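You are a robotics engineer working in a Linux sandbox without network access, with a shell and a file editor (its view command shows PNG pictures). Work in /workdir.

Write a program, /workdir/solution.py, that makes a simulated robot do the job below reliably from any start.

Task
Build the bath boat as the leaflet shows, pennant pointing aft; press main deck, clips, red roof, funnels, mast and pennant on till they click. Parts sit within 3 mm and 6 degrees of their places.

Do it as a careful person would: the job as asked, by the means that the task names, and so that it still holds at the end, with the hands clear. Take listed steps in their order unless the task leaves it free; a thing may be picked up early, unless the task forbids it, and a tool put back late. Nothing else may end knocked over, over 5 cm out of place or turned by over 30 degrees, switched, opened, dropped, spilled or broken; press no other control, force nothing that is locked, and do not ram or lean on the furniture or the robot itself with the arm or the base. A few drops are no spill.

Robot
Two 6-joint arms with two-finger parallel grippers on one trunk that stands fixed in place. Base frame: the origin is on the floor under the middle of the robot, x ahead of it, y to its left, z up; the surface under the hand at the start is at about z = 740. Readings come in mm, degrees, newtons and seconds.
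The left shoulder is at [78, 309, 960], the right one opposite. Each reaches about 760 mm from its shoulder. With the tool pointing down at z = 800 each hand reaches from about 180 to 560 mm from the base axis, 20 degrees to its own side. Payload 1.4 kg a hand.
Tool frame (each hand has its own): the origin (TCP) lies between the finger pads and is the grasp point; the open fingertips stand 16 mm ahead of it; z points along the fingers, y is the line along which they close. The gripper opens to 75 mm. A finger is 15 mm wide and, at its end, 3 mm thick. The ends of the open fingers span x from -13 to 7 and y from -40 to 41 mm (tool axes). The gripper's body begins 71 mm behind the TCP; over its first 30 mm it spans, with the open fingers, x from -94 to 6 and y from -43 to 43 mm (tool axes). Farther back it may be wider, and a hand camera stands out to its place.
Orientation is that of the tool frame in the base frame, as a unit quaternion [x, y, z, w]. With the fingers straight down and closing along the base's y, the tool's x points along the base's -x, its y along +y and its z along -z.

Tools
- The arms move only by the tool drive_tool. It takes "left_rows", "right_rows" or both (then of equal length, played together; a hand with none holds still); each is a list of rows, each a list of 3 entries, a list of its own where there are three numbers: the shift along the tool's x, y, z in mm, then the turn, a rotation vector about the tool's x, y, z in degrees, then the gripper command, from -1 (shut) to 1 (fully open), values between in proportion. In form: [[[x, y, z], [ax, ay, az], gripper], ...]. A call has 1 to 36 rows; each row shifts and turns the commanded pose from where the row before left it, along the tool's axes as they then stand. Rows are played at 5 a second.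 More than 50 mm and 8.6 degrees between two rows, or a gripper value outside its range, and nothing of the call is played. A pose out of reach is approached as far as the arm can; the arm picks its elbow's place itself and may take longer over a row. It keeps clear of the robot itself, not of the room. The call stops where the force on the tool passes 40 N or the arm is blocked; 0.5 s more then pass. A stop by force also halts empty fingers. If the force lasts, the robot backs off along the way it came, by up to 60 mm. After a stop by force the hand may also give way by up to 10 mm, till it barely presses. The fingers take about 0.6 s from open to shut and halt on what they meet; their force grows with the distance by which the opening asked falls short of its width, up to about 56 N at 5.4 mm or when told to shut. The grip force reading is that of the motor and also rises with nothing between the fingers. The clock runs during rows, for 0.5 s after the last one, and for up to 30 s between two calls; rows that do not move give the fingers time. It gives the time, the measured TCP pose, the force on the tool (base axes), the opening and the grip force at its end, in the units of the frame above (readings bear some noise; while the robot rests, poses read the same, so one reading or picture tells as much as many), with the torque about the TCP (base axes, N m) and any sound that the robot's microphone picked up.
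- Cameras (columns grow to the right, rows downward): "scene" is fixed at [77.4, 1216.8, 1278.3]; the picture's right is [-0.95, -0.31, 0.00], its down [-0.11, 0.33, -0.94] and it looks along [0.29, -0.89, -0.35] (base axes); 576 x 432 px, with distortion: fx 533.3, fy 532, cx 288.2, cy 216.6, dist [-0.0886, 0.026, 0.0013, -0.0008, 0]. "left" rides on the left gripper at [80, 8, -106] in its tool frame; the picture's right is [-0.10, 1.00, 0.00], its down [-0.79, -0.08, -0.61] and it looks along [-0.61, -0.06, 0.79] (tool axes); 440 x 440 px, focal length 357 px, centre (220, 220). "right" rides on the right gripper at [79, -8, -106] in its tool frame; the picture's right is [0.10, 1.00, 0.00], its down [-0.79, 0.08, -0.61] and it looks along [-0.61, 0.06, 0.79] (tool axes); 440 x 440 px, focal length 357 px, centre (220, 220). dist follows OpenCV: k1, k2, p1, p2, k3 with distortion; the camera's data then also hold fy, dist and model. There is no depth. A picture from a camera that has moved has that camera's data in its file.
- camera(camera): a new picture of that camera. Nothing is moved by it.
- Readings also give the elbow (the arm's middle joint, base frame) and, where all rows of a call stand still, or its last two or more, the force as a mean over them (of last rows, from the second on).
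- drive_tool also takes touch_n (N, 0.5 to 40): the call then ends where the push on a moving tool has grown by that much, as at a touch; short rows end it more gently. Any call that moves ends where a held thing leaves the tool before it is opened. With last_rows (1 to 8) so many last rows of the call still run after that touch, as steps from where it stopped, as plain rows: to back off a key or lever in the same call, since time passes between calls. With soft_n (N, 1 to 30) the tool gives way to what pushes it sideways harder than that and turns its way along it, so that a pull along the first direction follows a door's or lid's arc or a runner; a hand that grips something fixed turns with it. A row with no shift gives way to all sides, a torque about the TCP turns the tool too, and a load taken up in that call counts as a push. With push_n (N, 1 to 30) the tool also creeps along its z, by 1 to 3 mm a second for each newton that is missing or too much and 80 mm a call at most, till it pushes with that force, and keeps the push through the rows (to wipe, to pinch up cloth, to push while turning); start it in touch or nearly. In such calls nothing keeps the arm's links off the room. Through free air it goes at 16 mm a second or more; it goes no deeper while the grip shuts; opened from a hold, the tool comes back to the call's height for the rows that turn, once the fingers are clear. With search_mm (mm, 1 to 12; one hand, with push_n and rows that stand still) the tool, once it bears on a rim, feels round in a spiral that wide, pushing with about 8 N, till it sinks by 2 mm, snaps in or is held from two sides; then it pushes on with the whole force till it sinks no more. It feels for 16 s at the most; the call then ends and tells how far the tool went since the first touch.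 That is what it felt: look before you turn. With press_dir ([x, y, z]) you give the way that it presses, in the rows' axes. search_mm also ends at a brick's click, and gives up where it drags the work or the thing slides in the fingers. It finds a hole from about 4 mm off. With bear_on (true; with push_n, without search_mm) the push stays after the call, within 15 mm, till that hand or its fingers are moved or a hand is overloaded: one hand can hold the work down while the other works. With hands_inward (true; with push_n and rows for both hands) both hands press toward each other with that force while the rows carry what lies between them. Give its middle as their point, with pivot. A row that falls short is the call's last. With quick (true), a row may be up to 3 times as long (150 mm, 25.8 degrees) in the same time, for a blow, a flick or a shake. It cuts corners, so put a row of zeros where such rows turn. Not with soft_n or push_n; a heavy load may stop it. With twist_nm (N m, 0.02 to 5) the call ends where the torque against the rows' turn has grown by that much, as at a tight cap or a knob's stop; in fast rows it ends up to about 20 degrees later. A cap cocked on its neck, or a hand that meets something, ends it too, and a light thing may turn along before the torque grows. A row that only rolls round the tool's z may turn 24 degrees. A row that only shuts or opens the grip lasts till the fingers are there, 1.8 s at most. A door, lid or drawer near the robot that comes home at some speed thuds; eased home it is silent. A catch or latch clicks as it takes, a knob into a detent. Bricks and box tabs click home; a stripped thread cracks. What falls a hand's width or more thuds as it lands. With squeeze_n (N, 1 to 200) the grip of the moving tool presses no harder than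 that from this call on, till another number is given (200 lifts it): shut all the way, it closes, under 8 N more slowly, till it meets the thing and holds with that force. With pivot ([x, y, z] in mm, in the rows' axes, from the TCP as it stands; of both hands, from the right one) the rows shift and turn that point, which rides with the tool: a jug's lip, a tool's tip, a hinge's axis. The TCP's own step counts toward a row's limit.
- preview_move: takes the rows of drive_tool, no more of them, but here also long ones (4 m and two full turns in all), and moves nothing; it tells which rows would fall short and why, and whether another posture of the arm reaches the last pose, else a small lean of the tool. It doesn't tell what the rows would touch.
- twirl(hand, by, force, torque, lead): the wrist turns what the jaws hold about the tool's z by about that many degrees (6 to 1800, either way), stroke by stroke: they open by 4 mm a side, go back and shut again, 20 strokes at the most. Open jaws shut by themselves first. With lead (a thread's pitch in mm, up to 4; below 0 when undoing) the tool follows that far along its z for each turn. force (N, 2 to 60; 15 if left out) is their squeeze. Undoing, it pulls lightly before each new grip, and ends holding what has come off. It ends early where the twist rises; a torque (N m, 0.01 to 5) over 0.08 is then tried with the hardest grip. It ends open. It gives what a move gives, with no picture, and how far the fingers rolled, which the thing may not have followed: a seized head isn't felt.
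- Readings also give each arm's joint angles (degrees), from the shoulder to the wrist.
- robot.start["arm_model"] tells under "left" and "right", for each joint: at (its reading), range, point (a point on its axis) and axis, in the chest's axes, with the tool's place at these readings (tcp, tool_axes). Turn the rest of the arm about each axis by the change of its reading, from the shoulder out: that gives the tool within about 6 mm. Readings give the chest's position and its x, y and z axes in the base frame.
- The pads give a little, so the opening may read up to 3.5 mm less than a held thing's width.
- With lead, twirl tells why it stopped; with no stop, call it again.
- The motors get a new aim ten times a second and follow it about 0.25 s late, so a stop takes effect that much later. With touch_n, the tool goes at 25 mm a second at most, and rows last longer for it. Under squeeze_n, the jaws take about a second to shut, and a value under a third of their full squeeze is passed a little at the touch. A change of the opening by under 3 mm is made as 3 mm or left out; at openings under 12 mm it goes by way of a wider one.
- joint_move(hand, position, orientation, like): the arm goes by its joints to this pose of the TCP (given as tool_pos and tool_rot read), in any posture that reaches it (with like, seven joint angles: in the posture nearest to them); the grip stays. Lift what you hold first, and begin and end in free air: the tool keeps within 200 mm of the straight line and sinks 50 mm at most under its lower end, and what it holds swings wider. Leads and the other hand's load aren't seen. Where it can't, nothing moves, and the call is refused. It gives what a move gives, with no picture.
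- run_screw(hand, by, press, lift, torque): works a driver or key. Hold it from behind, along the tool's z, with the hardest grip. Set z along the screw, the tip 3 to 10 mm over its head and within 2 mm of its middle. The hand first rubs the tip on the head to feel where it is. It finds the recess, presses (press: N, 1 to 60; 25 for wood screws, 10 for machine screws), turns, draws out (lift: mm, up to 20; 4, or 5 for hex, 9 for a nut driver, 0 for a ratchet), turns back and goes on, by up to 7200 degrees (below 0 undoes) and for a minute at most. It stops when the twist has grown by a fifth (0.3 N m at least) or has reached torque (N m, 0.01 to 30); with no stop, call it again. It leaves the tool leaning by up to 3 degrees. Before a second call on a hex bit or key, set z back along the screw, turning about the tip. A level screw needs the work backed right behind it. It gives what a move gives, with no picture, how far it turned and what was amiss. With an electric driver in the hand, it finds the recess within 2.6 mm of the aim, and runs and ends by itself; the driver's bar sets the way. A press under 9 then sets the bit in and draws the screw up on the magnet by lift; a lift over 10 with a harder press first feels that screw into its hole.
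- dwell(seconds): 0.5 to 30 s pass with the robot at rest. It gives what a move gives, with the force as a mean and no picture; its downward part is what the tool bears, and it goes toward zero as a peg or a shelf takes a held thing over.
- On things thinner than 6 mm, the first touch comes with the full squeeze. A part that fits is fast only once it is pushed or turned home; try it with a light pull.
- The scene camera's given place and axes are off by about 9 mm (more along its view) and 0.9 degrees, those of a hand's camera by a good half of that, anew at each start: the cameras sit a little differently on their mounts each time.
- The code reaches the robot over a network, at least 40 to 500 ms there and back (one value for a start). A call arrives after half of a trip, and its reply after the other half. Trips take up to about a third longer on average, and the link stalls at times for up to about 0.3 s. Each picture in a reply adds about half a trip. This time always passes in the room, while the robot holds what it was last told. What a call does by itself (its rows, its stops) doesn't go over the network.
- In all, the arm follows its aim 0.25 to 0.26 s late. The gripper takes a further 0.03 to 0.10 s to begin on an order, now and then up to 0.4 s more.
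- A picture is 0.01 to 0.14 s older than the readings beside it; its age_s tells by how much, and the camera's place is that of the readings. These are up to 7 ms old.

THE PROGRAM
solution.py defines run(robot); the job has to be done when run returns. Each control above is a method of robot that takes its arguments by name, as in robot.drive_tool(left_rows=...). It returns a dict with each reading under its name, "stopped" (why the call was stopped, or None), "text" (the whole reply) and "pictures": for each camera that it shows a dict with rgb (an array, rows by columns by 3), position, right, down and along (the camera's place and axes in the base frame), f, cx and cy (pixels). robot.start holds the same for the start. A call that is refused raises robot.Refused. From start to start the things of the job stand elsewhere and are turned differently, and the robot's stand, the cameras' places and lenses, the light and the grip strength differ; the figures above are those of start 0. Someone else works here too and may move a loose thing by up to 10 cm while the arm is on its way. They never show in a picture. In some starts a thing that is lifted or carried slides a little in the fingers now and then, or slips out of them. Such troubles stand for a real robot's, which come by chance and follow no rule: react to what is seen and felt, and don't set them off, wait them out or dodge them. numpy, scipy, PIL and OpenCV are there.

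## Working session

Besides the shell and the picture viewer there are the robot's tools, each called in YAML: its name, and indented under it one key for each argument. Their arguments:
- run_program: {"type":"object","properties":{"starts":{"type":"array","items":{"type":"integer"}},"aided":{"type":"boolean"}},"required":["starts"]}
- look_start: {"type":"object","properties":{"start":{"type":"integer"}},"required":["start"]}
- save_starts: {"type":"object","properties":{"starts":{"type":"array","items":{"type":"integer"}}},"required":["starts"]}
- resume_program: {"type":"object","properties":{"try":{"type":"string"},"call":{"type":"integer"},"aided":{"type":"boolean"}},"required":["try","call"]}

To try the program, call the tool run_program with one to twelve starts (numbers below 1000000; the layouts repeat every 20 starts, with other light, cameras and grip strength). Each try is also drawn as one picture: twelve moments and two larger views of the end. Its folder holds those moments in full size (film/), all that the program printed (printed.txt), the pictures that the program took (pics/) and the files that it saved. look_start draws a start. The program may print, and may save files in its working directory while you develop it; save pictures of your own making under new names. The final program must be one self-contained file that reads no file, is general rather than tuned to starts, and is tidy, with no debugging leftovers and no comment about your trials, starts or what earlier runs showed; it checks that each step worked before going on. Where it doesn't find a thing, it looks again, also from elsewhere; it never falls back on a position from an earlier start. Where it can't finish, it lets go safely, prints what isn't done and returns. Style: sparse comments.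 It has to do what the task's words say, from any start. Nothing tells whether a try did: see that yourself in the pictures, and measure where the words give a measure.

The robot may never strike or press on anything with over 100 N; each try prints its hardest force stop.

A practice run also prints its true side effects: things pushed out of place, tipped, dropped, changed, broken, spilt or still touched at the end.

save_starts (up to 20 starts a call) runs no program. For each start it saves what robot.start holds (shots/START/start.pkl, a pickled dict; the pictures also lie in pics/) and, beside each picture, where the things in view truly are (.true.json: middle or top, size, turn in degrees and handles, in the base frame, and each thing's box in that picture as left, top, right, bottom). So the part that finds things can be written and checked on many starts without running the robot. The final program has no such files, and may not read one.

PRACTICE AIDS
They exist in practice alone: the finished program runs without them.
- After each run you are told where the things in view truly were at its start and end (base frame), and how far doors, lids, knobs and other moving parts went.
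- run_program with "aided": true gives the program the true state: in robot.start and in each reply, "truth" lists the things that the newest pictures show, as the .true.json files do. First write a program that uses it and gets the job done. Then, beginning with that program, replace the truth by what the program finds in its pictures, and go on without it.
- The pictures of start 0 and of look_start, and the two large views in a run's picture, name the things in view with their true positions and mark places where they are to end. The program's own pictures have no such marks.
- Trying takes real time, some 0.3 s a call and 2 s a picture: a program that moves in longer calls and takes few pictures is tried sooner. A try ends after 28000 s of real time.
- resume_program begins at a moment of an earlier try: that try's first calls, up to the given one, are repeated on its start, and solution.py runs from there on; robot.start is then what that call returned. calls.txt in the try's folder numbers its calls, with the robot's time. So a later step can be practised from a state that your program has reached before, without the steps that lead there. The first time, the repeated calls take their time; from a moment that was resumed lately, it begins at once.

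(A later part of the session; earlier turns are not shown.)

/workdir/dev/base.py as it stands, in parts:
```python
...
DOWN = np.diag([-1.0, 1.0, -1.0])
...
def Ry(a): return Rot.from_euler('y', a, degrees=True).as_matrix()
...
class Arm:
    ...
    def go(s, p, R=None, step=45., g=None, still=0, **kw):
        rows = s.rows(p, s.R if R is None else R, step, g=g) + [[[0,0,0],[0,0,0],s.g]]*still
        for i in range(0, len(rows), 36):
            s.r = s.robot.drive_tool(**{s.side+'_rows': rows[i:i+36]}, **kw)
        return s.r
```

run_program:
  starts: [0]
  aided: true

```text
start 0: the program ran to its end; ended at 5 s after 7 calls; force stops 0; side effects: none; picture: runs/003_start0/film.png
truly, at the start (base frame, mm): boat hull middle [522.0, 53.0, 762.0], turned -91.0 degrees; ballast weight middle [423.0, 450.0, 755.0], turned -90.0 degrees; clockwork motor middle [423.0, 365.0, 757.0], turned -90.0 degrees; paddle wheel middle [450.0, 272.0, 775.0], turned -90.0 degrees; saloon cabin middle [500.0, 450.0, 760.0], turned -90.0 degrees; sun deck middle [645.0, -170.0, 757.0], turned -90.0 degrees; wheelhouse middle [645.0, -265.0, 758.0], turned -90.0 degrees; life ring middle [570.0, -340.0, 749.0], turned -90.0 degrees; funnel crown middle [495.0, -150.0, 752.0], turned -90.0 degrees; funnel crown middle [495.0, -210.0, 752.0], turned -90.0 degrees; blue sailor middle [423.0, -330.0, 767.0], turned -90.0 degrees; green sailor middle [423.0, -160.0, 767.0], turned -90.0 degrees; orange sailor middle [423.0, -245.0, 767.0], turned -90.0 degrees; boat deck middle [627.0, 363.0, 755.0], turned -90.0 degrees; axle clip middle [530.0, 385.0, 756.0], turned -90.0 degrees; axle clip middle [530.0, 325.0, 756.0], turned -90.0 degrees
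truly, at the end (base frame, mm): boat hull middle [522.0, 53.0, 762.0], turned -91.0 degrees; ballast weight middle [423.0, 450.0, 755.0], turned -90.0 degrees; clockwork motor middle [423.0, 365.0, 757.0], turned -90.0 degrees; paddle wheel middle [450.0, 272.0, 775.0], turned -90.0 degrees; saloon cabin middle [500.0, 450.0, 760.0], turned -90.0 degrees; sun deck middle [645.0, -170.0, 757.0], turned -90.0 degrees; wheelhouse middle [645.0, -265.0, 758.0], turned -90.0 degrees; life ring middle [570.0, -340.0, 749.0], turned -90.0 degrees; funnel crown middle [495.0, -150.0, 752.0], turned -90.0 degrees; funnel crown middle [495.0, -210.0, 752.0], turned -90.0 degrees; blue sailor middle [423.0, -330.0, 767.0], turned -90.0 degrees; green sailor middle [423.0, -160.0, 767.0], turned -90.0 degrees; orange sailor middle [423.0, -245.0, 767.0], turned -90.0 degrees; boat deck middle [627.0, 363.0, 755.0], turned -90.0 degrees; axle clip middle [530.0, 385.0, 756.0], turned -90.0 degrees; axle clip middle [530.0, 325.0, 756.0], turned -90.0 degrees
, 72.3, 90.5, -40.1]
right_elbow: [90.1, -325.0, 1223.1]
left joints allow a turn about the tool's z of: [150.0, -90.0]
chest position: [-0.1, -0.3, 960.1]
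chest axes: [[1.0, 0.0, 0.0], [0.0, 1.0, 0.0], [0.0, 0.0, 1.0]]
taken
taken
[{'name': 'boat hull', 'centre': [522.0, 53.0, 762.0], 'size': [283.0, 110.0, 44.0], 'yaw': -91.0, 'tilt': 0, 'foot_top_z': [740.0, 784.0]}, {'name': 'ballast weight', 'centre': [423.0, 450.0, 755.0], 'size': [62.0, 30.0, 20.0], 'yaw': -90.0, 'tilt': 0, 'foot_top_z': [745.0, 765.0]}, {'name': 'clockwork motor', 'centre': [423.0, 365.0, 757.0], 'size': [48.0, 36.0, 24.0], 'yaw': -90.0, 'tilt': 0, 'foot_top_z': [745.0, 768.0]}, {'name': 'paddle wheel', 'centre': [450.0, 272.0, 775.0], 'size': [44.0, 44.0, 94.0], 'yaw': -90.0, 'tilt': 90, 'foot_top_z': [748.0, 802.0]}, {'name': 'saloon cabin', 'centre': [500.0, 450.0, 760.0], 'size': [76.0, 48.0, 31.0], 'yaw': -90.0, 'tilt': 0, 'foot_top_z': [745.0, 776.0]}, {'name': 'sun deck', 'centre': [645.0, -170.0, 757.0], 'size': [83.0, 55.0, 25.0], 'yaw': -90.0, 'tilt': 0, 'foot_top_z': [745.0, 770.0]}, {'name': 'wheelhouse', 'centre': [645.0, -265.0, 758.0], 'size': [35.0, 35.0, 27.0], 'yaw': -90.0, 'tilt': 0, 'foot_top_z': [745.0, 772.0]}, {'name': 'life ring', 'centre': [570.0, -340.0, 749.0], 'size': [32.0, 32.0, 9.0], 'yaw': -90.0, 'tilt': 0, 'foot_top_z': [745.0, 754.0]}, {'name': 'funnel crown', 'centre': [495.0, -150.0, 752.0], 'size': [25.0, 25.0, 14.0], 'yaw': -90.0, 'tilt': 0, 'foot_top_z': [745.0, 759.0]}, {'name': 'funnel crown', 'centre': [495.0, -210.0, 752.0], 'size': [25.0, 25.0, 14.0], 'yaw': -90.0, 'tilt': 0, 'foot_top_z': [745.0, 759.0]}, {'name': 'blue sailor', 'centre': [423.0, -330.0, 767.0], 'size': [22.0, 22.0, 44.0], 'yaw': -90.0, 'tilt': 0, 'foot_top_z': [745.0, 789.0]}, {'name': 'green sailor', 'centre': [423.0, -160.0, 767.0], 'size': [22.0, 22.0, 44.0], 'yaw': -90.0, 'tilt': 0, 'foot_top_z': [745.0, 789.0]}, {'name': 'orange sailor',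 'centre': [423.0, -245.0, 767.0], 'size': [22.0, 22.0, 44.0], 'yaw': -90.0, 'tilt': 0, 'foot_top_z': [745.0, 789.0]}, {'name': 'boat deck', 'centre': [627.0, 363.0, 755.0], 'size': [233.0, 102.0, 21.0], 'yaw': -90.0, 'tilt': 0, 'foot_top_z': [745.0, 766.0]}, {'name': 'axle clip', 'centre': [530.0, 385.0, 756.0], 'size': [26.0, 12.0, 18.0], 'yaw': -90.0, 'tilt': 0, 'foot_top_z': [747.0, 765.0]}, {'name': 'axle clip', 'centre': [530.0, 325.0, 756.0], 'size': [26.0, 12.0, 18.0], 'yaw': -90.0, 'tilt': 0, 'foot_top_z': [747.0, 765.0]}]
```

```bash
cd /workdir; ls -R runs/003_start0; cat runs/003_start0/printed.txt | cut -c1-400; cat runs/003_start0/calls.txt
```

```text
runs/003_start0:
calls.txt
film
film.png
pics
printed.txt
solution.py

runs/003_start0/film:
00_0s.png
01_0s.png
02_0s.png
03_5s.png
04_5s.png
05_5s.png
06_5s.png
07_5s.png
08_5s.png
09_5s.png
10_5s.png
11_5s.png

runs/003_start0/pics:
000_left.json
000_left.png
000_right.json
000_right.png
000_scene.json
000_scene.png
002_left.json
002_left.png
004_left.json
004_left.png
006_left.json
006_left.png
007_scene.json
007_scene.png
['Refused', 'start']
time_s: 1.8
left_tool_pos: [401.1, 198.6, 1001.1]
left_tool_rot: [0.002, 1.0, -0.001, 0.002]
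left_contact_force: [-4.6, 1.8, -1.6]
left_wrist_torque: [-0.01, 0.0, -0.12]
left_opening: 75.1
left_gripper_force: 0.0
left_joint angles: [14.7, 29.6, 0.0, 62.3, 87.8, 90.0, 14.6]
left_elbow: [205.0, 262.1, 1190.2]
right_tool_pos: [237.7, -490.5, 967.4]
right_tool_rot: [0.003, 1.0, -0.005, 0.0]
right_contact_force: [-0.2, 0.8, -0.7]
right_wrist_torque: [0.01, -0.03, 0.0]
right_opening: 75.1
right_gripper_force: 0.2
right_joint angles: [-40.4, 4.1, 0.0, 103.2, 72.3, 90.5, -40.1]
right_elbow: [90.1, -325.0, 1223.1]
left joints allow a turn about the tool's z of: [0.0, -100.0]
chest position: [-0.1, -0.3, 960.1]
chest axes: [[1.0, 0.0, 0.0], [0.0, 1.0, 0.0], [0.0, 0.0, 1.0]]
dict_keys(['stopped', 'text', 'time_s', 'left_tool_pos', 'left_tool_rot', 'left_contact_force', 'left_wrist_torque', 'left_opening', 'left_gripper_force', 'left_joint angles', 'left_elbow', 'right_tool_pos', 'right_tool_rot', 'right_contact_force', 'right_wrist_torque', 'right_opening', 'right_gripper_force', 'right_joint angles', 'right_elbow', "left joints allow a turn about the tool's z of", 'c
taken
time_s: 3.1
left_tool_pos: [450.5, 99.0, 981.2]
left_tool_rot: [0.001, 0.985, -0.002, 0.171]
left_contact_force: [-5.8, 4.7, -3.0]
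left_wrist_torque: [0.0, 0.01, -0.07]
left_opening: 75.1
left_gripper_force: 0.0
left_joint angles: [28.0, 30.4, 0.0, 65.3, 66.6, 98.9, 26.6]
left_elbow: [195.2, 228.0, 1187.8]
right_tool_pos: [237.8, -490.4, 967.4]
right_tool_rot: [0.002, 1.0, -0.005, 0.0]
right_contact_force: [0.3, 0.3, -0.5]
right_wrist_torque: [0.0, 0.0, -0.01]
right_opening: 75.1
right_gripper_force: 0.1
right_joint angles: [-40.4, 4.1, 0.0, 103.2, 72.3, 90.5, -40.1]
right_elbow: [90.1, -325.0, 1223.1]
left joints allow a turn about the tool's z of: [150.0, -90.0]
chest position: [-0.1, -0.3, 960.1]
chest axes: [[1.0, 0.0, 0.0], [0.0, 1.0, 0.0], [0.0, 0.0, 1.0]]
taken
time_s: 4.4
left_tool_pos: [499.5, 49.4, 959.6]
left_tool_rot: [-0.001, 0.94, -0.002, 0.342]
left_contact_force: [3.3, -1.1, 1.3]
left_wrist_torque: [-0.06, 0.06, -0.01]
left_opening: 75.1
left_gripper_force: 0.1
left_joint angles: [34.3, 29.3, 0.0, 77.6, 38.3, 111.1, 27.7]
left_elbow: [183.0, 216.0, 1190.1]
right_tool_pos: [237.8, -490.4, 967.4]
right_tool_rot: [0.002, 1.0, -0.005, 0.0]
right_contact_force: [1.0, 0.1, 0.4]
right_wrist_torque: [0.0, 0.01, 0.0]
right_opening: 75.1
right_gripper_force: 0.0
right_joint angles: [-40.4, 4.1, 0.0, 103.2, 72.3, 90.5, -40.1]
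right_elbow: [90.1, -325.0, 1223.1]
left joints allow a turn about the tool's z of: [150.0, -90.0]
chest position: [-0.1, -0.3, 960.1]
chest axes: [[1.0, 0.0, 0.0], [0.0, 1.0, 0.0], [0.0, 0.0, 1.0]]
taken
taken
[{'name': 'boat hull', 'centre': [522.0, 53.0, 762.0], 'size': [283.0, 110.0, 44.0], 'yaw': -91.0, 'tilt': 0, 'foot_top_z': [740.0, 784.0]}, {'name': 'ballast weight', 'centre': [423.0, 450.0, 755.0], 'size': [62.0, 30.0, 20.0], 'yaw': -90.0, 'tilt': 0, 'foot_top_z': [745.0, 765.0]}, {'name': 'clockwork motor', 'centre': [423.0, 365.0, 757.0], 'size': [48.0, 36.0, 24.0], 'yaw': -90.0, 'tilt': 0, '
1 1.8 s drive_tool
2 1.9 s camera
3 3.1 s drive_tool
4 3.1 s camera
5 4.4 s drive_tool
6 4.4 s camera
7 4.5 s camera
```

View /workdir/runs/003_start0/film.png

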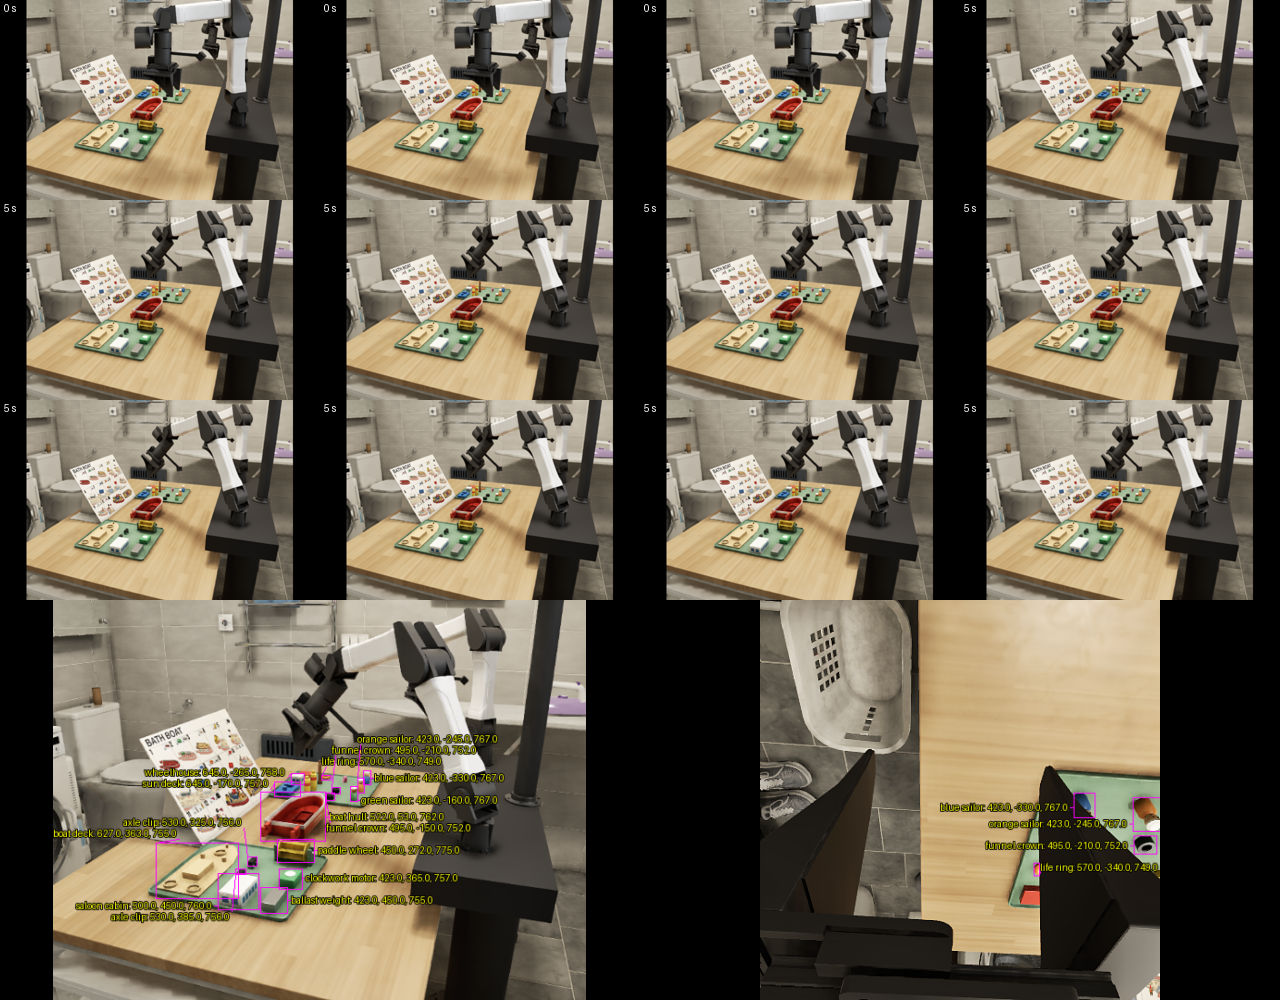

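```bash
cd /workdir; cat > dev/mont.py <<'E'
import sys
from PIL import Image, ImageDraw
# usage: mont.py out scale cols [rot] files...
out, sc, cols = sys.argv[1], float(sys.argv[2]), int(sys.argv[3])
fs = sys.argv[4:]
rot = fs[0]=='rot'
if rot: fs=fs[1:]
ims=[Image.open(f).convert('RGB') for f in fs]
if rot: ims=[i.rotate(180) if i.size[0]==i.size[1] else i for i in ims]
ims=[i.resize((int(i.size[0]*sc),int(i.size[1]*sc)),Image.LANCZOS) for i in ims]
w=max(i.size[0] for i in ims);h=max(i.size[1] for i in ims)
W=Image.new('RGB',(w*min(cols,len(ims)),h*((len(ims)+cols-1)//cols)))
for k,i in enumerate(ims):
    ImageDraw.Draw(i).text((3,3),fs[k].split('/')[-1],fill=(255,0,255))
    W.paste(i,((k%cols)*w,(k//cols)*h))
W.save(out)
E
python3 dev/mont.py /tmp/m.png 1.4 3 rot runs/003_start0/pics/00[246]_left.png
```

```text
(no output)
```

View /tmp/m.png

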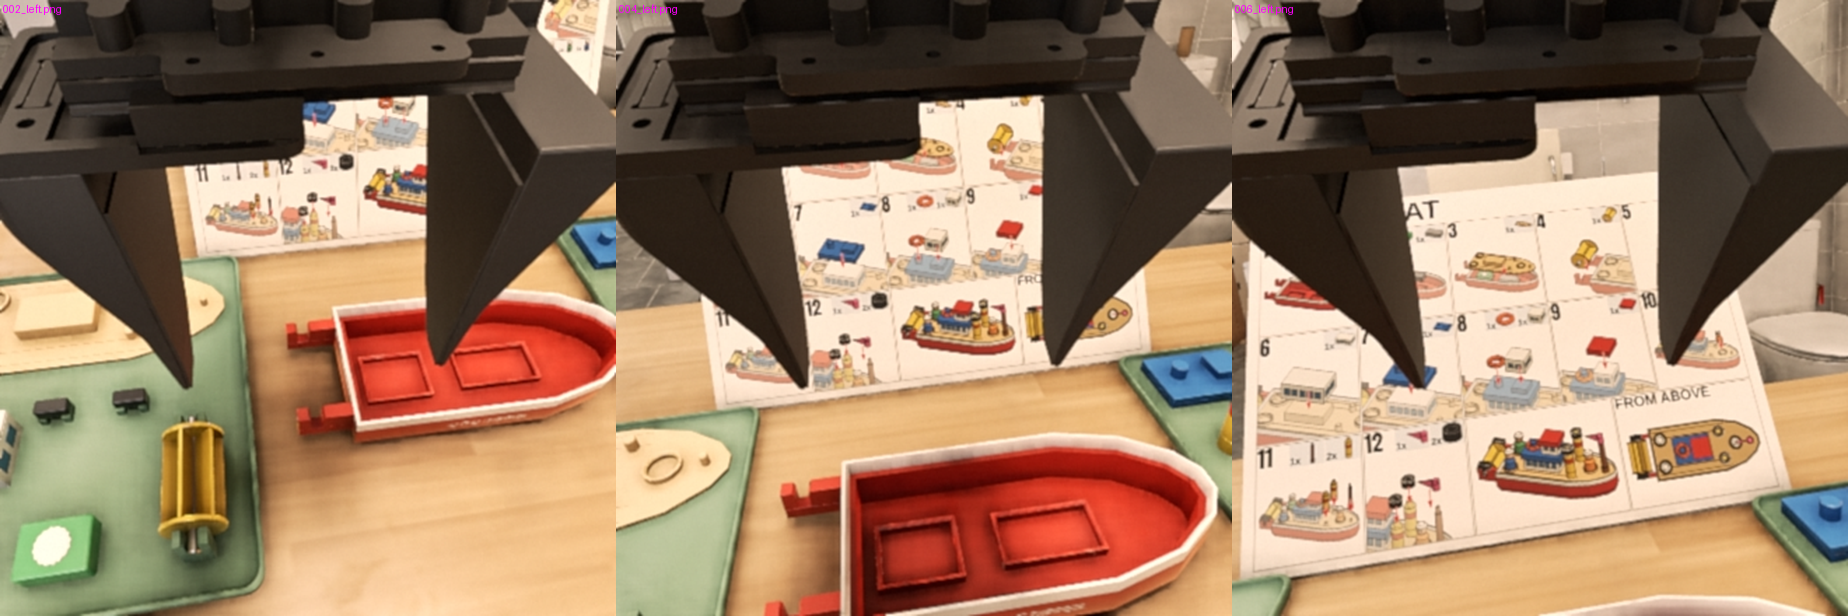

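```bash
cd /workdir; cat > /tmp/a.py <<'E'
import json,numpy as np
def ray(f,u,v):
    c=json.load(open(f)); d=np.array(c['along'])+np.array(c['right'])*(u-c['cx'])/c['f']+np.array(c['down'])*(v-c['cy'])/c['f']
    return np.array(c['position']),d/np.linalg.norm(d)
def tri(rs):
    A=sum(np.eye(3)-np.outer(d,d) for p,d in rs); b=sum((np.eye(3)-np.outer(d,d))@p for p,d in rs); return np.linalg.solve(A,b)
for u,v in [(11,578),(558,488)]:
    p,d=ray('runs/003_start0/pics/006_left.json',440-u/1.4,440-v/1.4); print(p+d*(742-p[2])/d[2])
S=lambda s:f'shots/{s}/pics/000_scene.json'
for name,o in dict(tl=[(0,93,150),(1,334,64),(3,287,13)],tr=[(0,187,118),(1,461,153),(3,445,76)],bl=[(0,161,264),(1,290,160),(3,264,116)],br=[(0,234,200),(1,395,253),(3,398,176)]).items():
    print(name,tri([ray(S(s),u,v) for s,u,v in o]))
E
python3 /tmp/a.py
```

```text
[688.4768512 257.5775825 742.       ]
[ 729.87139283 -165.66149742  742.        ]
tl [ 827.90387982  260.89739497 1004.91954779]
tr [ 827.59547131 -153.61753121 1012.31931392]
bl [683.32943732 256.01523289 747.85368236]
br [ 685.590441   -165.98345328  768.2417678 ]
```

```bash
cd /workdir; cat dev/base.py > solution.py; cat >> solution.py <<'E'
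def run(robot):
    n = np.array([-0.888, 0, 0.46]); up = np.array([0.46, 0, 0.888]); o = np.array([690., 0, 742])
    for side, ys in (('left', (200, 120, 50)), ('right', (-110, -30))):
        A = Arm(robot, side)
        p0, R0 = A.p.copy(), A.R.copy()
        R = Ry(-44) @ DOWN
        cam = np.array([80, 8 if side == 'left' else -8, -106.])
        A.go([450, ys[0], 1020], R)
        for k, y in enumerate(ys):
            for h in ((215, 135, 55) if k % 2 == 0 else (55, 135, 215)):
                c = o + up*h + [0, y, 0] + n*172
                r = A.go(c - R @ cam, R)
                print(side, y, h, A.p.round(), r[side+'_tool_pos'], r['stopped'])
                robot.camera(camera=side)
        A.go([450, ys[-1], 1020], R)
        A.go(p0, R0)
E
```

```text
(no output)
```

run_program:
  starts: [1]

```text
start 1: the program ran to its end; ended at 36 s after 36 calls; force stops 0; side effects: none; picture: runs/004_start1/film.png
truly, at the start (base frame, mm): boat hull middle [532.0, 59.0, 762.0], turned -88.0 degrees; ballast weight middle [423.0, 450.0, 755.0], turned -90.0 degrees; clockwork motor middle [423.0, 365.0, 757.0], turned -90.0 degrees; paddle wheel middle [450.0, 272.0, 775.0], turned -90.0 degrees; saloon cabin middle [500.0, 450.0, 760.0], turned -90.0 degrees; sun deck middle [645.0, -170.0, 757.0], turned -90.0 degrees; wheelhouse middle [645.0, -265.0, 758.0], turned -90.0 degrees; life ring middle [570.0, -340.0, 749.0], turned -90.0 degrees; funnel crown middle [495.0, -150.0, 752.0], turned -90.0 degrees; funnel crown middle [495.0, -210.0, 752.0], turned -90.0 degrees; blue sailor middle [423.0, -330.0, 767.0], turned -90.0 degrees; green sailor middle [423.0, -160.0, 767.0], turned -90.0 degrees; orange sailor middle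 [423.0, -245.0, 767.0], turned -90.0 degrees; boat deck middle [627.0, 363.0, 755.0], turned -90.0 degrees; axle clip middle [530.0, 385.0, 756.0], turned -90.0 degrees; axle clip middle [530.0, 325.0, 756.0], turned -90.0 degrees
truly, at the end (base frame, mm): boat hull middle [627.0, 56.0, 762.0], turned -88.0 degrees; ballast weight middle [423.0, 450.0, 755.0], turned -90.0 degrees; clockwork motor middle [423.0, 365.0, 757.0], turned -90.0 degrees; paddle wheel middle [450.0, 272.0, 775.0], turned -90.0 degrees; saloon cabin middle [500.0, 450.0, 760.0], turned -90.0 degrees; sun deck middle [645.0, -170.0, 757.0], turned -90.0 degrees; wheelhouse middle [645.0, -265.0, 758.0], turned -90.0 degrees; life ring middle [570.0, -340.0, 749.0], turned -90.0 degrees; funnel crown middle [495.0, -150.0, 752.0], turned -90.0 degrees; funnel crown middle [495.0, -210.0, 752.0], turned -90.0 degrees; blue sailor middle [423.0, -330.0, 767.0], turned -90.0 degrees; green sailor middle [423.0, -160.0, 767.0], turned -90.0 degrees; orange sailor middle [423.0, -245.0, 767.0], turned -90.0 degrees; boat deck middle [627.0, 363.0, 755.0], turned -90.0 degrees; axle clip middle [530.0, 385.0, 756.0], turned -90.0 degrees; axle clip middle [530.0, 325.0, 756.0], turned -90.0 degrees
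left 200 215 [767. 192. 991.] [659.4, 193.3, 999.8] None
left 200 135 [731. 192. 920.] [621.1, 193.3, 933.8] None
left 200 55 [694. 192. 849.] [584.0, 194.3, 860.7] None
left 120 55 [694. 112. 849.] [584.6, 115.8, 859.4] None
left 120 135 [731. 112. 920.] [620.4, 115.4, 929.3] None
left 120 215 [767. 112. 991.] [649.1, 113.8, 987.9] None
left 50 215 [767.  42. 991.] [645.4, 111.8, 981.0] None
left 50 135 [731.  42. 920.] [608.2, 110.5, 908.0] None
left 50 55 [694.  42. 849.] [570.6, 111.7, 838.2] None
right -110 215 [ 767. -102.  991.] [625.7, -107.7, 994.4] None
right -110 135 [ 731. -102.  920.] [594.9, -106.9, 934.3] None
right -110 55 [ 694. -102.  849.] [556.0, -105.8, 859.3] None
right -30 55 [694. -22. 849.] [554.2, -25.9, 861.7] None
right -30 135 [731. -22. 920.] [591.1, -26.6, 933.7] None
right -30 215 [767. -22. 991.] [605.0, -27.3, 960.5] None
```

```bash
cd /workdir; ls runs/004_start1/pics/*.png; python3 dev/mont.py /tmp/m.png 1.4 3 rot $(ls runs/004_start1/pics/0*_left.png | tail -n +2 | head -6);  python3 dev/mont.py /tmp/m2.png 1.4 3 rot $(ls runs/004_start1/pics/0*_right.png | tail -n +2)
```

```text
runs/004_start1/pics/000_left.png
runs/004_start1/pics/000_right.png
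runs/004_start1/pics/000_scene.png
runs/004_start1/pics/003_left.png
runs/004_start1/pics/006_left.png
runs/004_start1/pics/008_left.png
runs/004_start1/pics/010_left.png
runs/004_start1/pics/012_left.png
runs/004_start1/pics/015_left.png
runs/004_start1/pics/017_left.png
runs/004_start1/pics/019_left.png
runs/004_start1/pics/021_left.png
runs/004_start1/pics/028_right.png
runs/004_start1/pics/030_right.png
runs/004_start1/pics/032_right.png
runs/004_start1/pics/035_right.png
runs/004_start1/pics/037_right.png
runs/004_start1/pics/039_right.png
```

View /tmp/m.png

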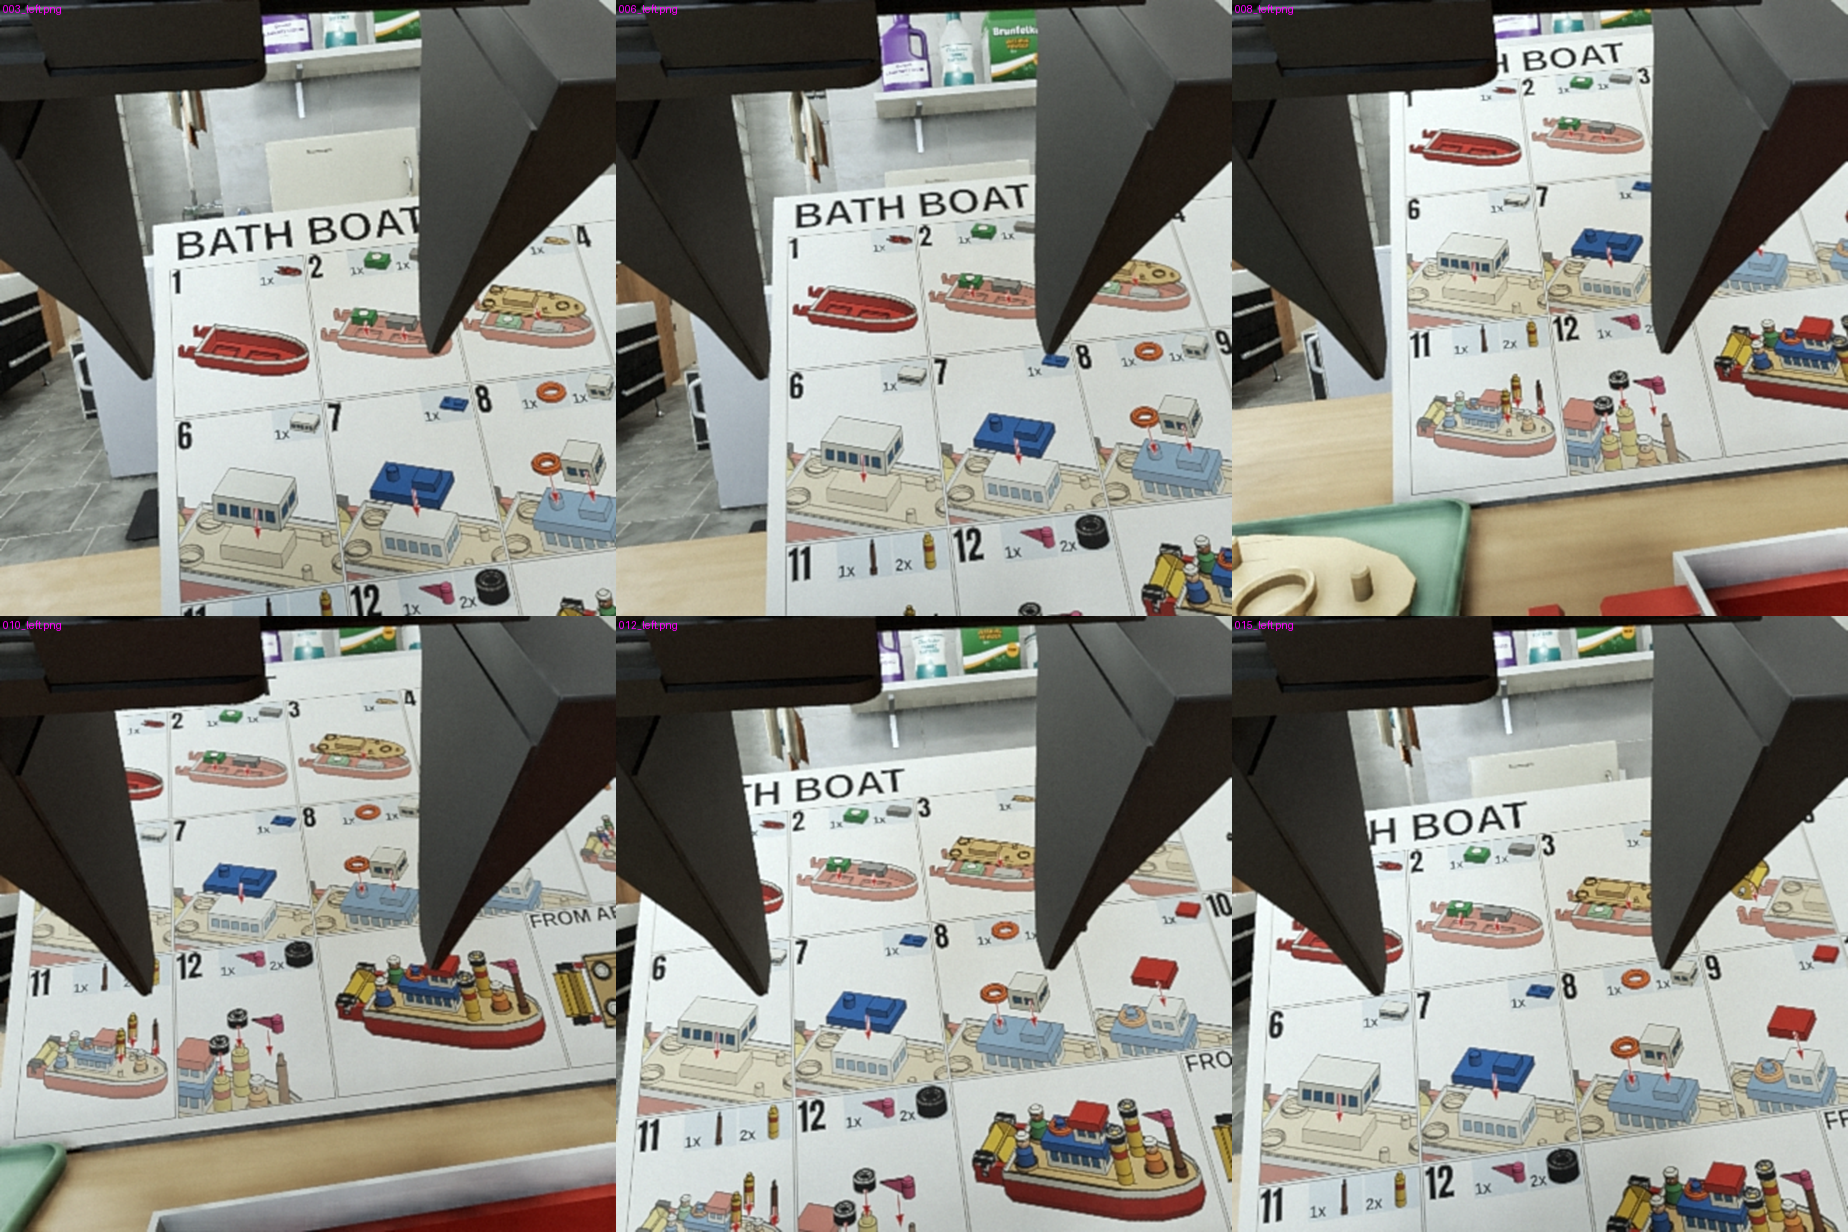

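View /tmp/m2.png

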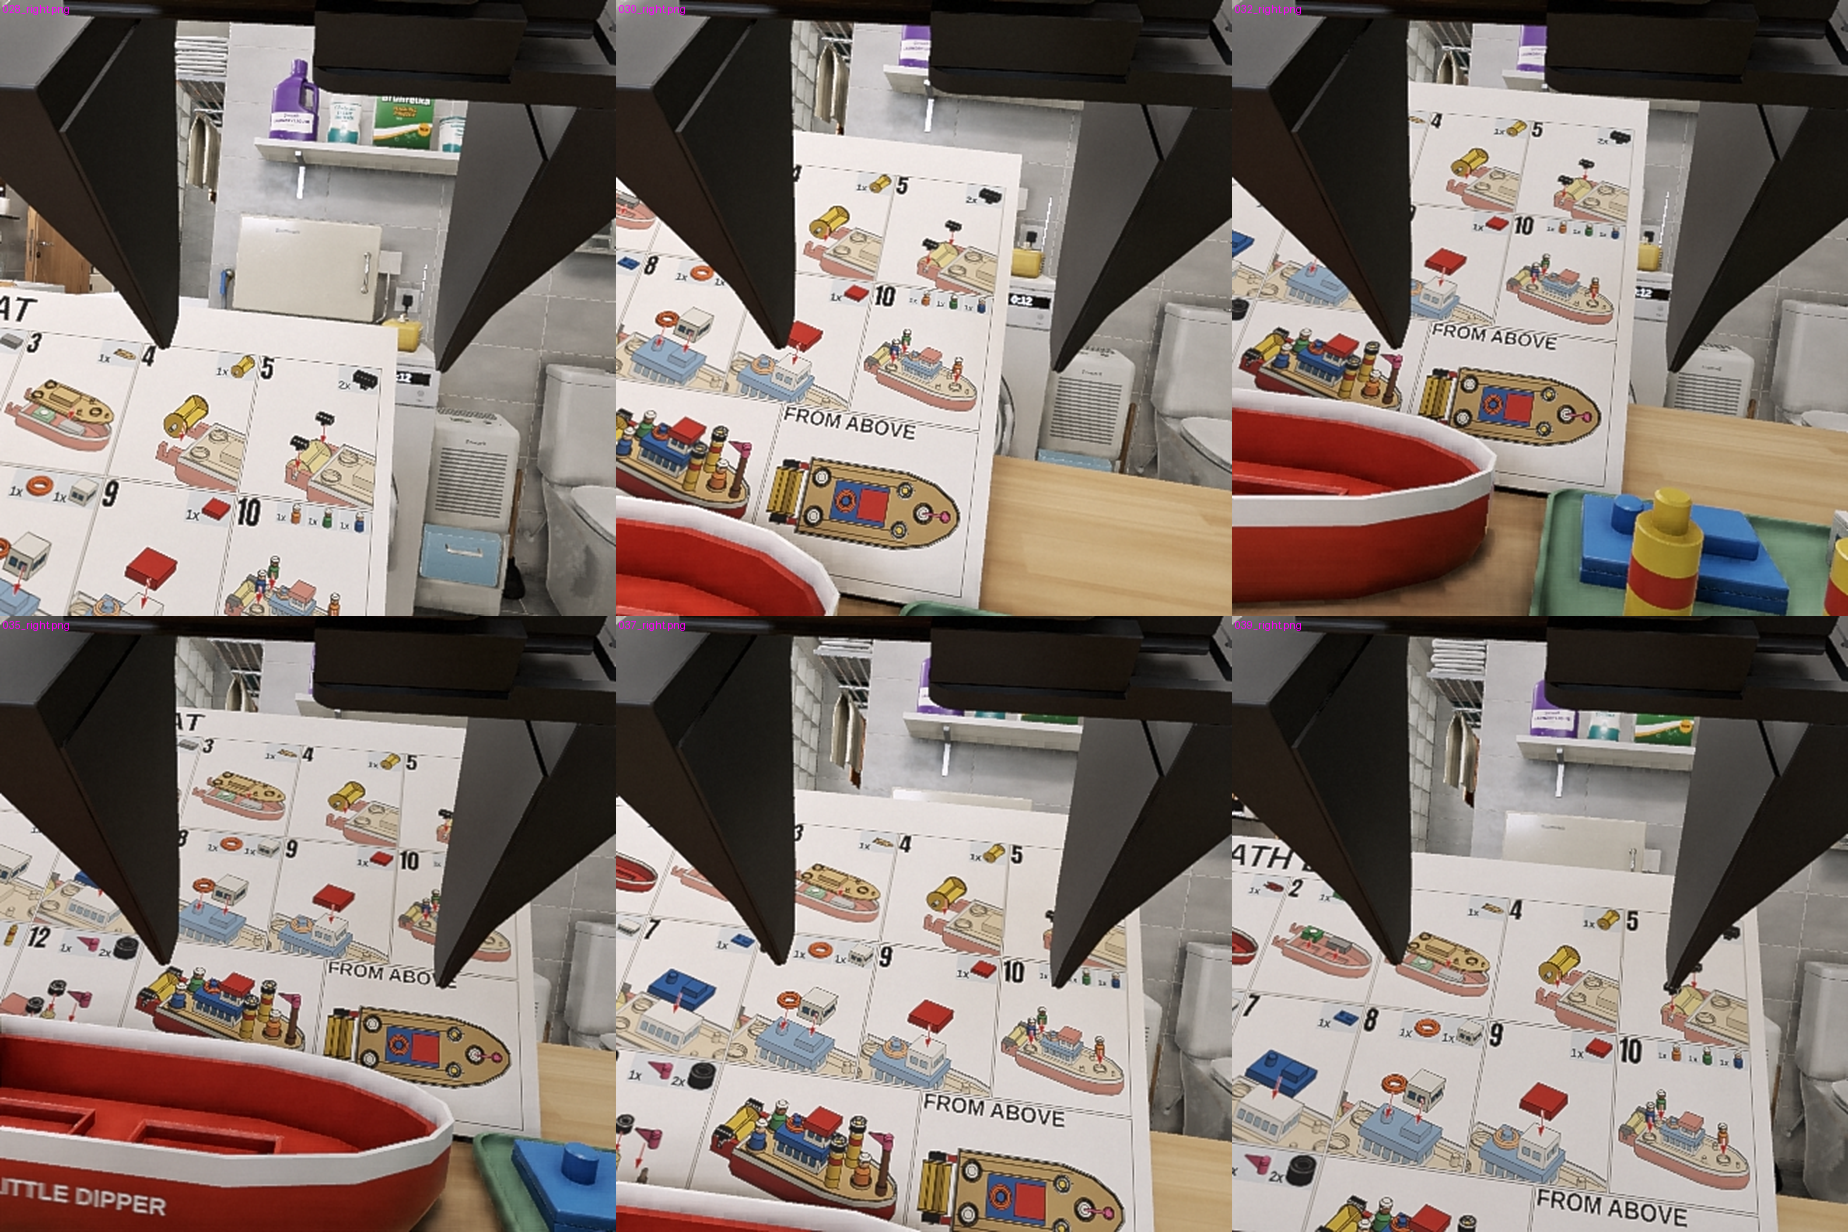

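```bash
cd /workdir; cat > /tmp/a.py <<'E'
import pickle,numpy as np
from scipy.spatial.transform import Rotation as Rot
np.set_printoptions(precision=2,suppress=True,linewidth=200)
from PIL import Image
for s in range(20):
    d=pickle.load(open(f'shots/{s}/start.pkl','rb'))
    o=[]
    for side in('left','right'):
        R=Rot.from_quat(d[side+'_tool_rot']).as_matrix();c=d['pictures'][side]
        o+=[R.T@(c['position']-d[side+'_tool_pos']),R.T@c['along'],R.T@c['right'],c['f'],c.get('dist')]
    print(s,*o)
E
python3 /tmp/a.py;  python3 dev/mont.py /tmp/m.png 0.7 6 rot shots/{0,1,2,3,4,5,6,7,8,9,10,11}/pics/000_left.png shots/{0,1,2,3,4,5}/pics/000_right.png
```

```text
0 [  79.57    7.51 -106.9 ] [-0.61 -0.06  0.79] [-0.1  1.  -0. ] 356.8 None [  78.57   -7.28 -106.63] [-0.61  0.06  0.79] [0.1 1.  0. ] 356.8 None
1 [  79.17    7.97 -106.54] [-0.61 -0.06  0.79] [-0.1  1.   0. ] 356.8 None [  80.38   -7.79 -106.57] [-0.61  0.06  0.79] [0.1 1.  0. ] 356.8 None
2 [  79.73    7.93 -106.67] [-0.61 -0.06  0.79] [-0.1  1.  -0. ] 356.8 None [  79.4    -8.73 -106.66] [-0.61  0.06  0.79] [ 0.1  1.  -0. ] 356.8 None
3 [  79.89    8.02 -106.43] [-0.61 -0.06  0.79] [-0.1  1.   0. ] 356.8 None [  78.69   -7.92 -106.53] [-0.61  0.06  0.79] [0.1 1.  0. ] 356.8 None
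4 [  79.78    7.87 -106.38] [-0.61 -0.06  0.79] [-0.1  1.   0. ] 356.8 None [  79.26   -7.93 -106.64] [-0.61  0.06  0.79] [0.1 1.  0. ] 356.8 None
5 [  79.93    8.26 -106.92] [-0.61 -0.06  0.79] [-0.1  1.  -0. ] 356.8 None [  79.21   -8.81 -106.82] [-0.61  0.06  0.79] [ 0.1  1.  -0. ] 356.8 None
6 [  79.22    7.85 -106.31] [-0.61 -0.06  0.79] [-0.1  1.  -0. ] 356.8 None [  80.17   -7.97 -106.54] [-0.61  0.06  0.79] [0.1 1.  0. ] 356.8 None
7 [  79.96    7.57 -106.6 ] [-0.61 -0.06  0.79] [-0.1  1.  -0. ] 356.8 None [  78.9   -7.4 -106.6] [-0.61  0.06  0.79] [ 0.1  1.  -0. ] 356.8 None
8 [  79.3     8.16 -106.64] [-0.61 -0.06  0.79] [-0.1  1.   0. ] 356.8 None [  79.38   -8.29 -106.77] [-0.61  0.06  0.79] [0.1 1.  0. ] 356.8 None
9 [  79.19    7.33 -106.63] [-0.61 -0.06  0.79] [-0.1  1.   0. ] 356.8 None [  79.99   -7.18 -107.19] [-0.61  0.06  0.79] [0.1 1.  0. ] 356.8 None
10 [  79.76    7.57 -106.8 ] [-0.61 -0.06  0.79] [-0.1  1.  -0. ] 356.8 None [  78.97   -7.11 -106.71] [-0.61  0.06  0.79] [ 0.1  1.  -0. ] 356.8 None
11 [  80.12    7.5  -106.55] [-0.61 -0.06  0.79] [-0.1  1.  -0. ] 356.8 None [  78.78   -7.77 -106.59] [-0.61  0.06  0.79] [0.1 1.  0. ] 356.8 None
12 [  79.31    7.61 -106.39] [-0.61 -0.06  0.79] [-0.1  1.   0. ] 356.8 None [  79.1    -7.14 -106.76] [-0.61  0.06  0.79] [ 0.1  1.  -0. ] 356.8 None
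13 [  79.34    8.07 -106.56] [-0.61 -0.06  0.79] [-0.1  1.  -0. ] 356.8 None [  80.02   -8.51 -106.84] [-0.61  0.06  0.79] [ 0.1  1.  -0. ] 356.8 None
14 [  79.47    7.97 -106.44] [-0.61 -0.06  0.79] [-0.1  1.  -0. ] 356.8 None [  79.42   -8.3  -106.38] [-0.61  0.06  0.79] [0.1 1.  0. ] 356.8 None
15 [  79.22    7.4  -106.45] [-0.61 -0.06  0.79] [-0.1  1.  -0. ] 356.8 None [  80.07   -7.13 -107.  ] [-0.61  0.06  0.79] [ 0.1  1.  -0. ] 356.8 None
16 [  79.57    7.97 -106.84] [-0.61 -0.06  0.79] [-0.1  1.  -0. ] 356.8 None [  79.8    -8.47 -106.72] [-0.61  0.06  0.79] [ 0.1  1.  -0. ] 356.8 None
17 [  79.36    7.77 -106.6 ] [-0.61 -0.06  0.79] [-0.1  1.  -0. ] 356.8 None [  80.48   -8.25 -106.65] [-0.61  0.06  0.79] [0.1 1.  0. ] 356.8 None
18 [  79.8    7.4 -106.4] [-0.61 -0.06  0.79] [-0.1  1.  -0. ] 356.8 None [  78.88   -7.98 -106.57] [-0.61  0.06  0.79] [0.1  0.99 0.  ] 356.8 None
19 [  79.74    8.07 -106.56] [-0.61 -0.06  0.79] [-0.1  1.   0. ] 356.8 None [  79.1    -8.   -106.71] [-0.61  0.06  0.79] [0.1 1.  0. ] 356.8 None
```

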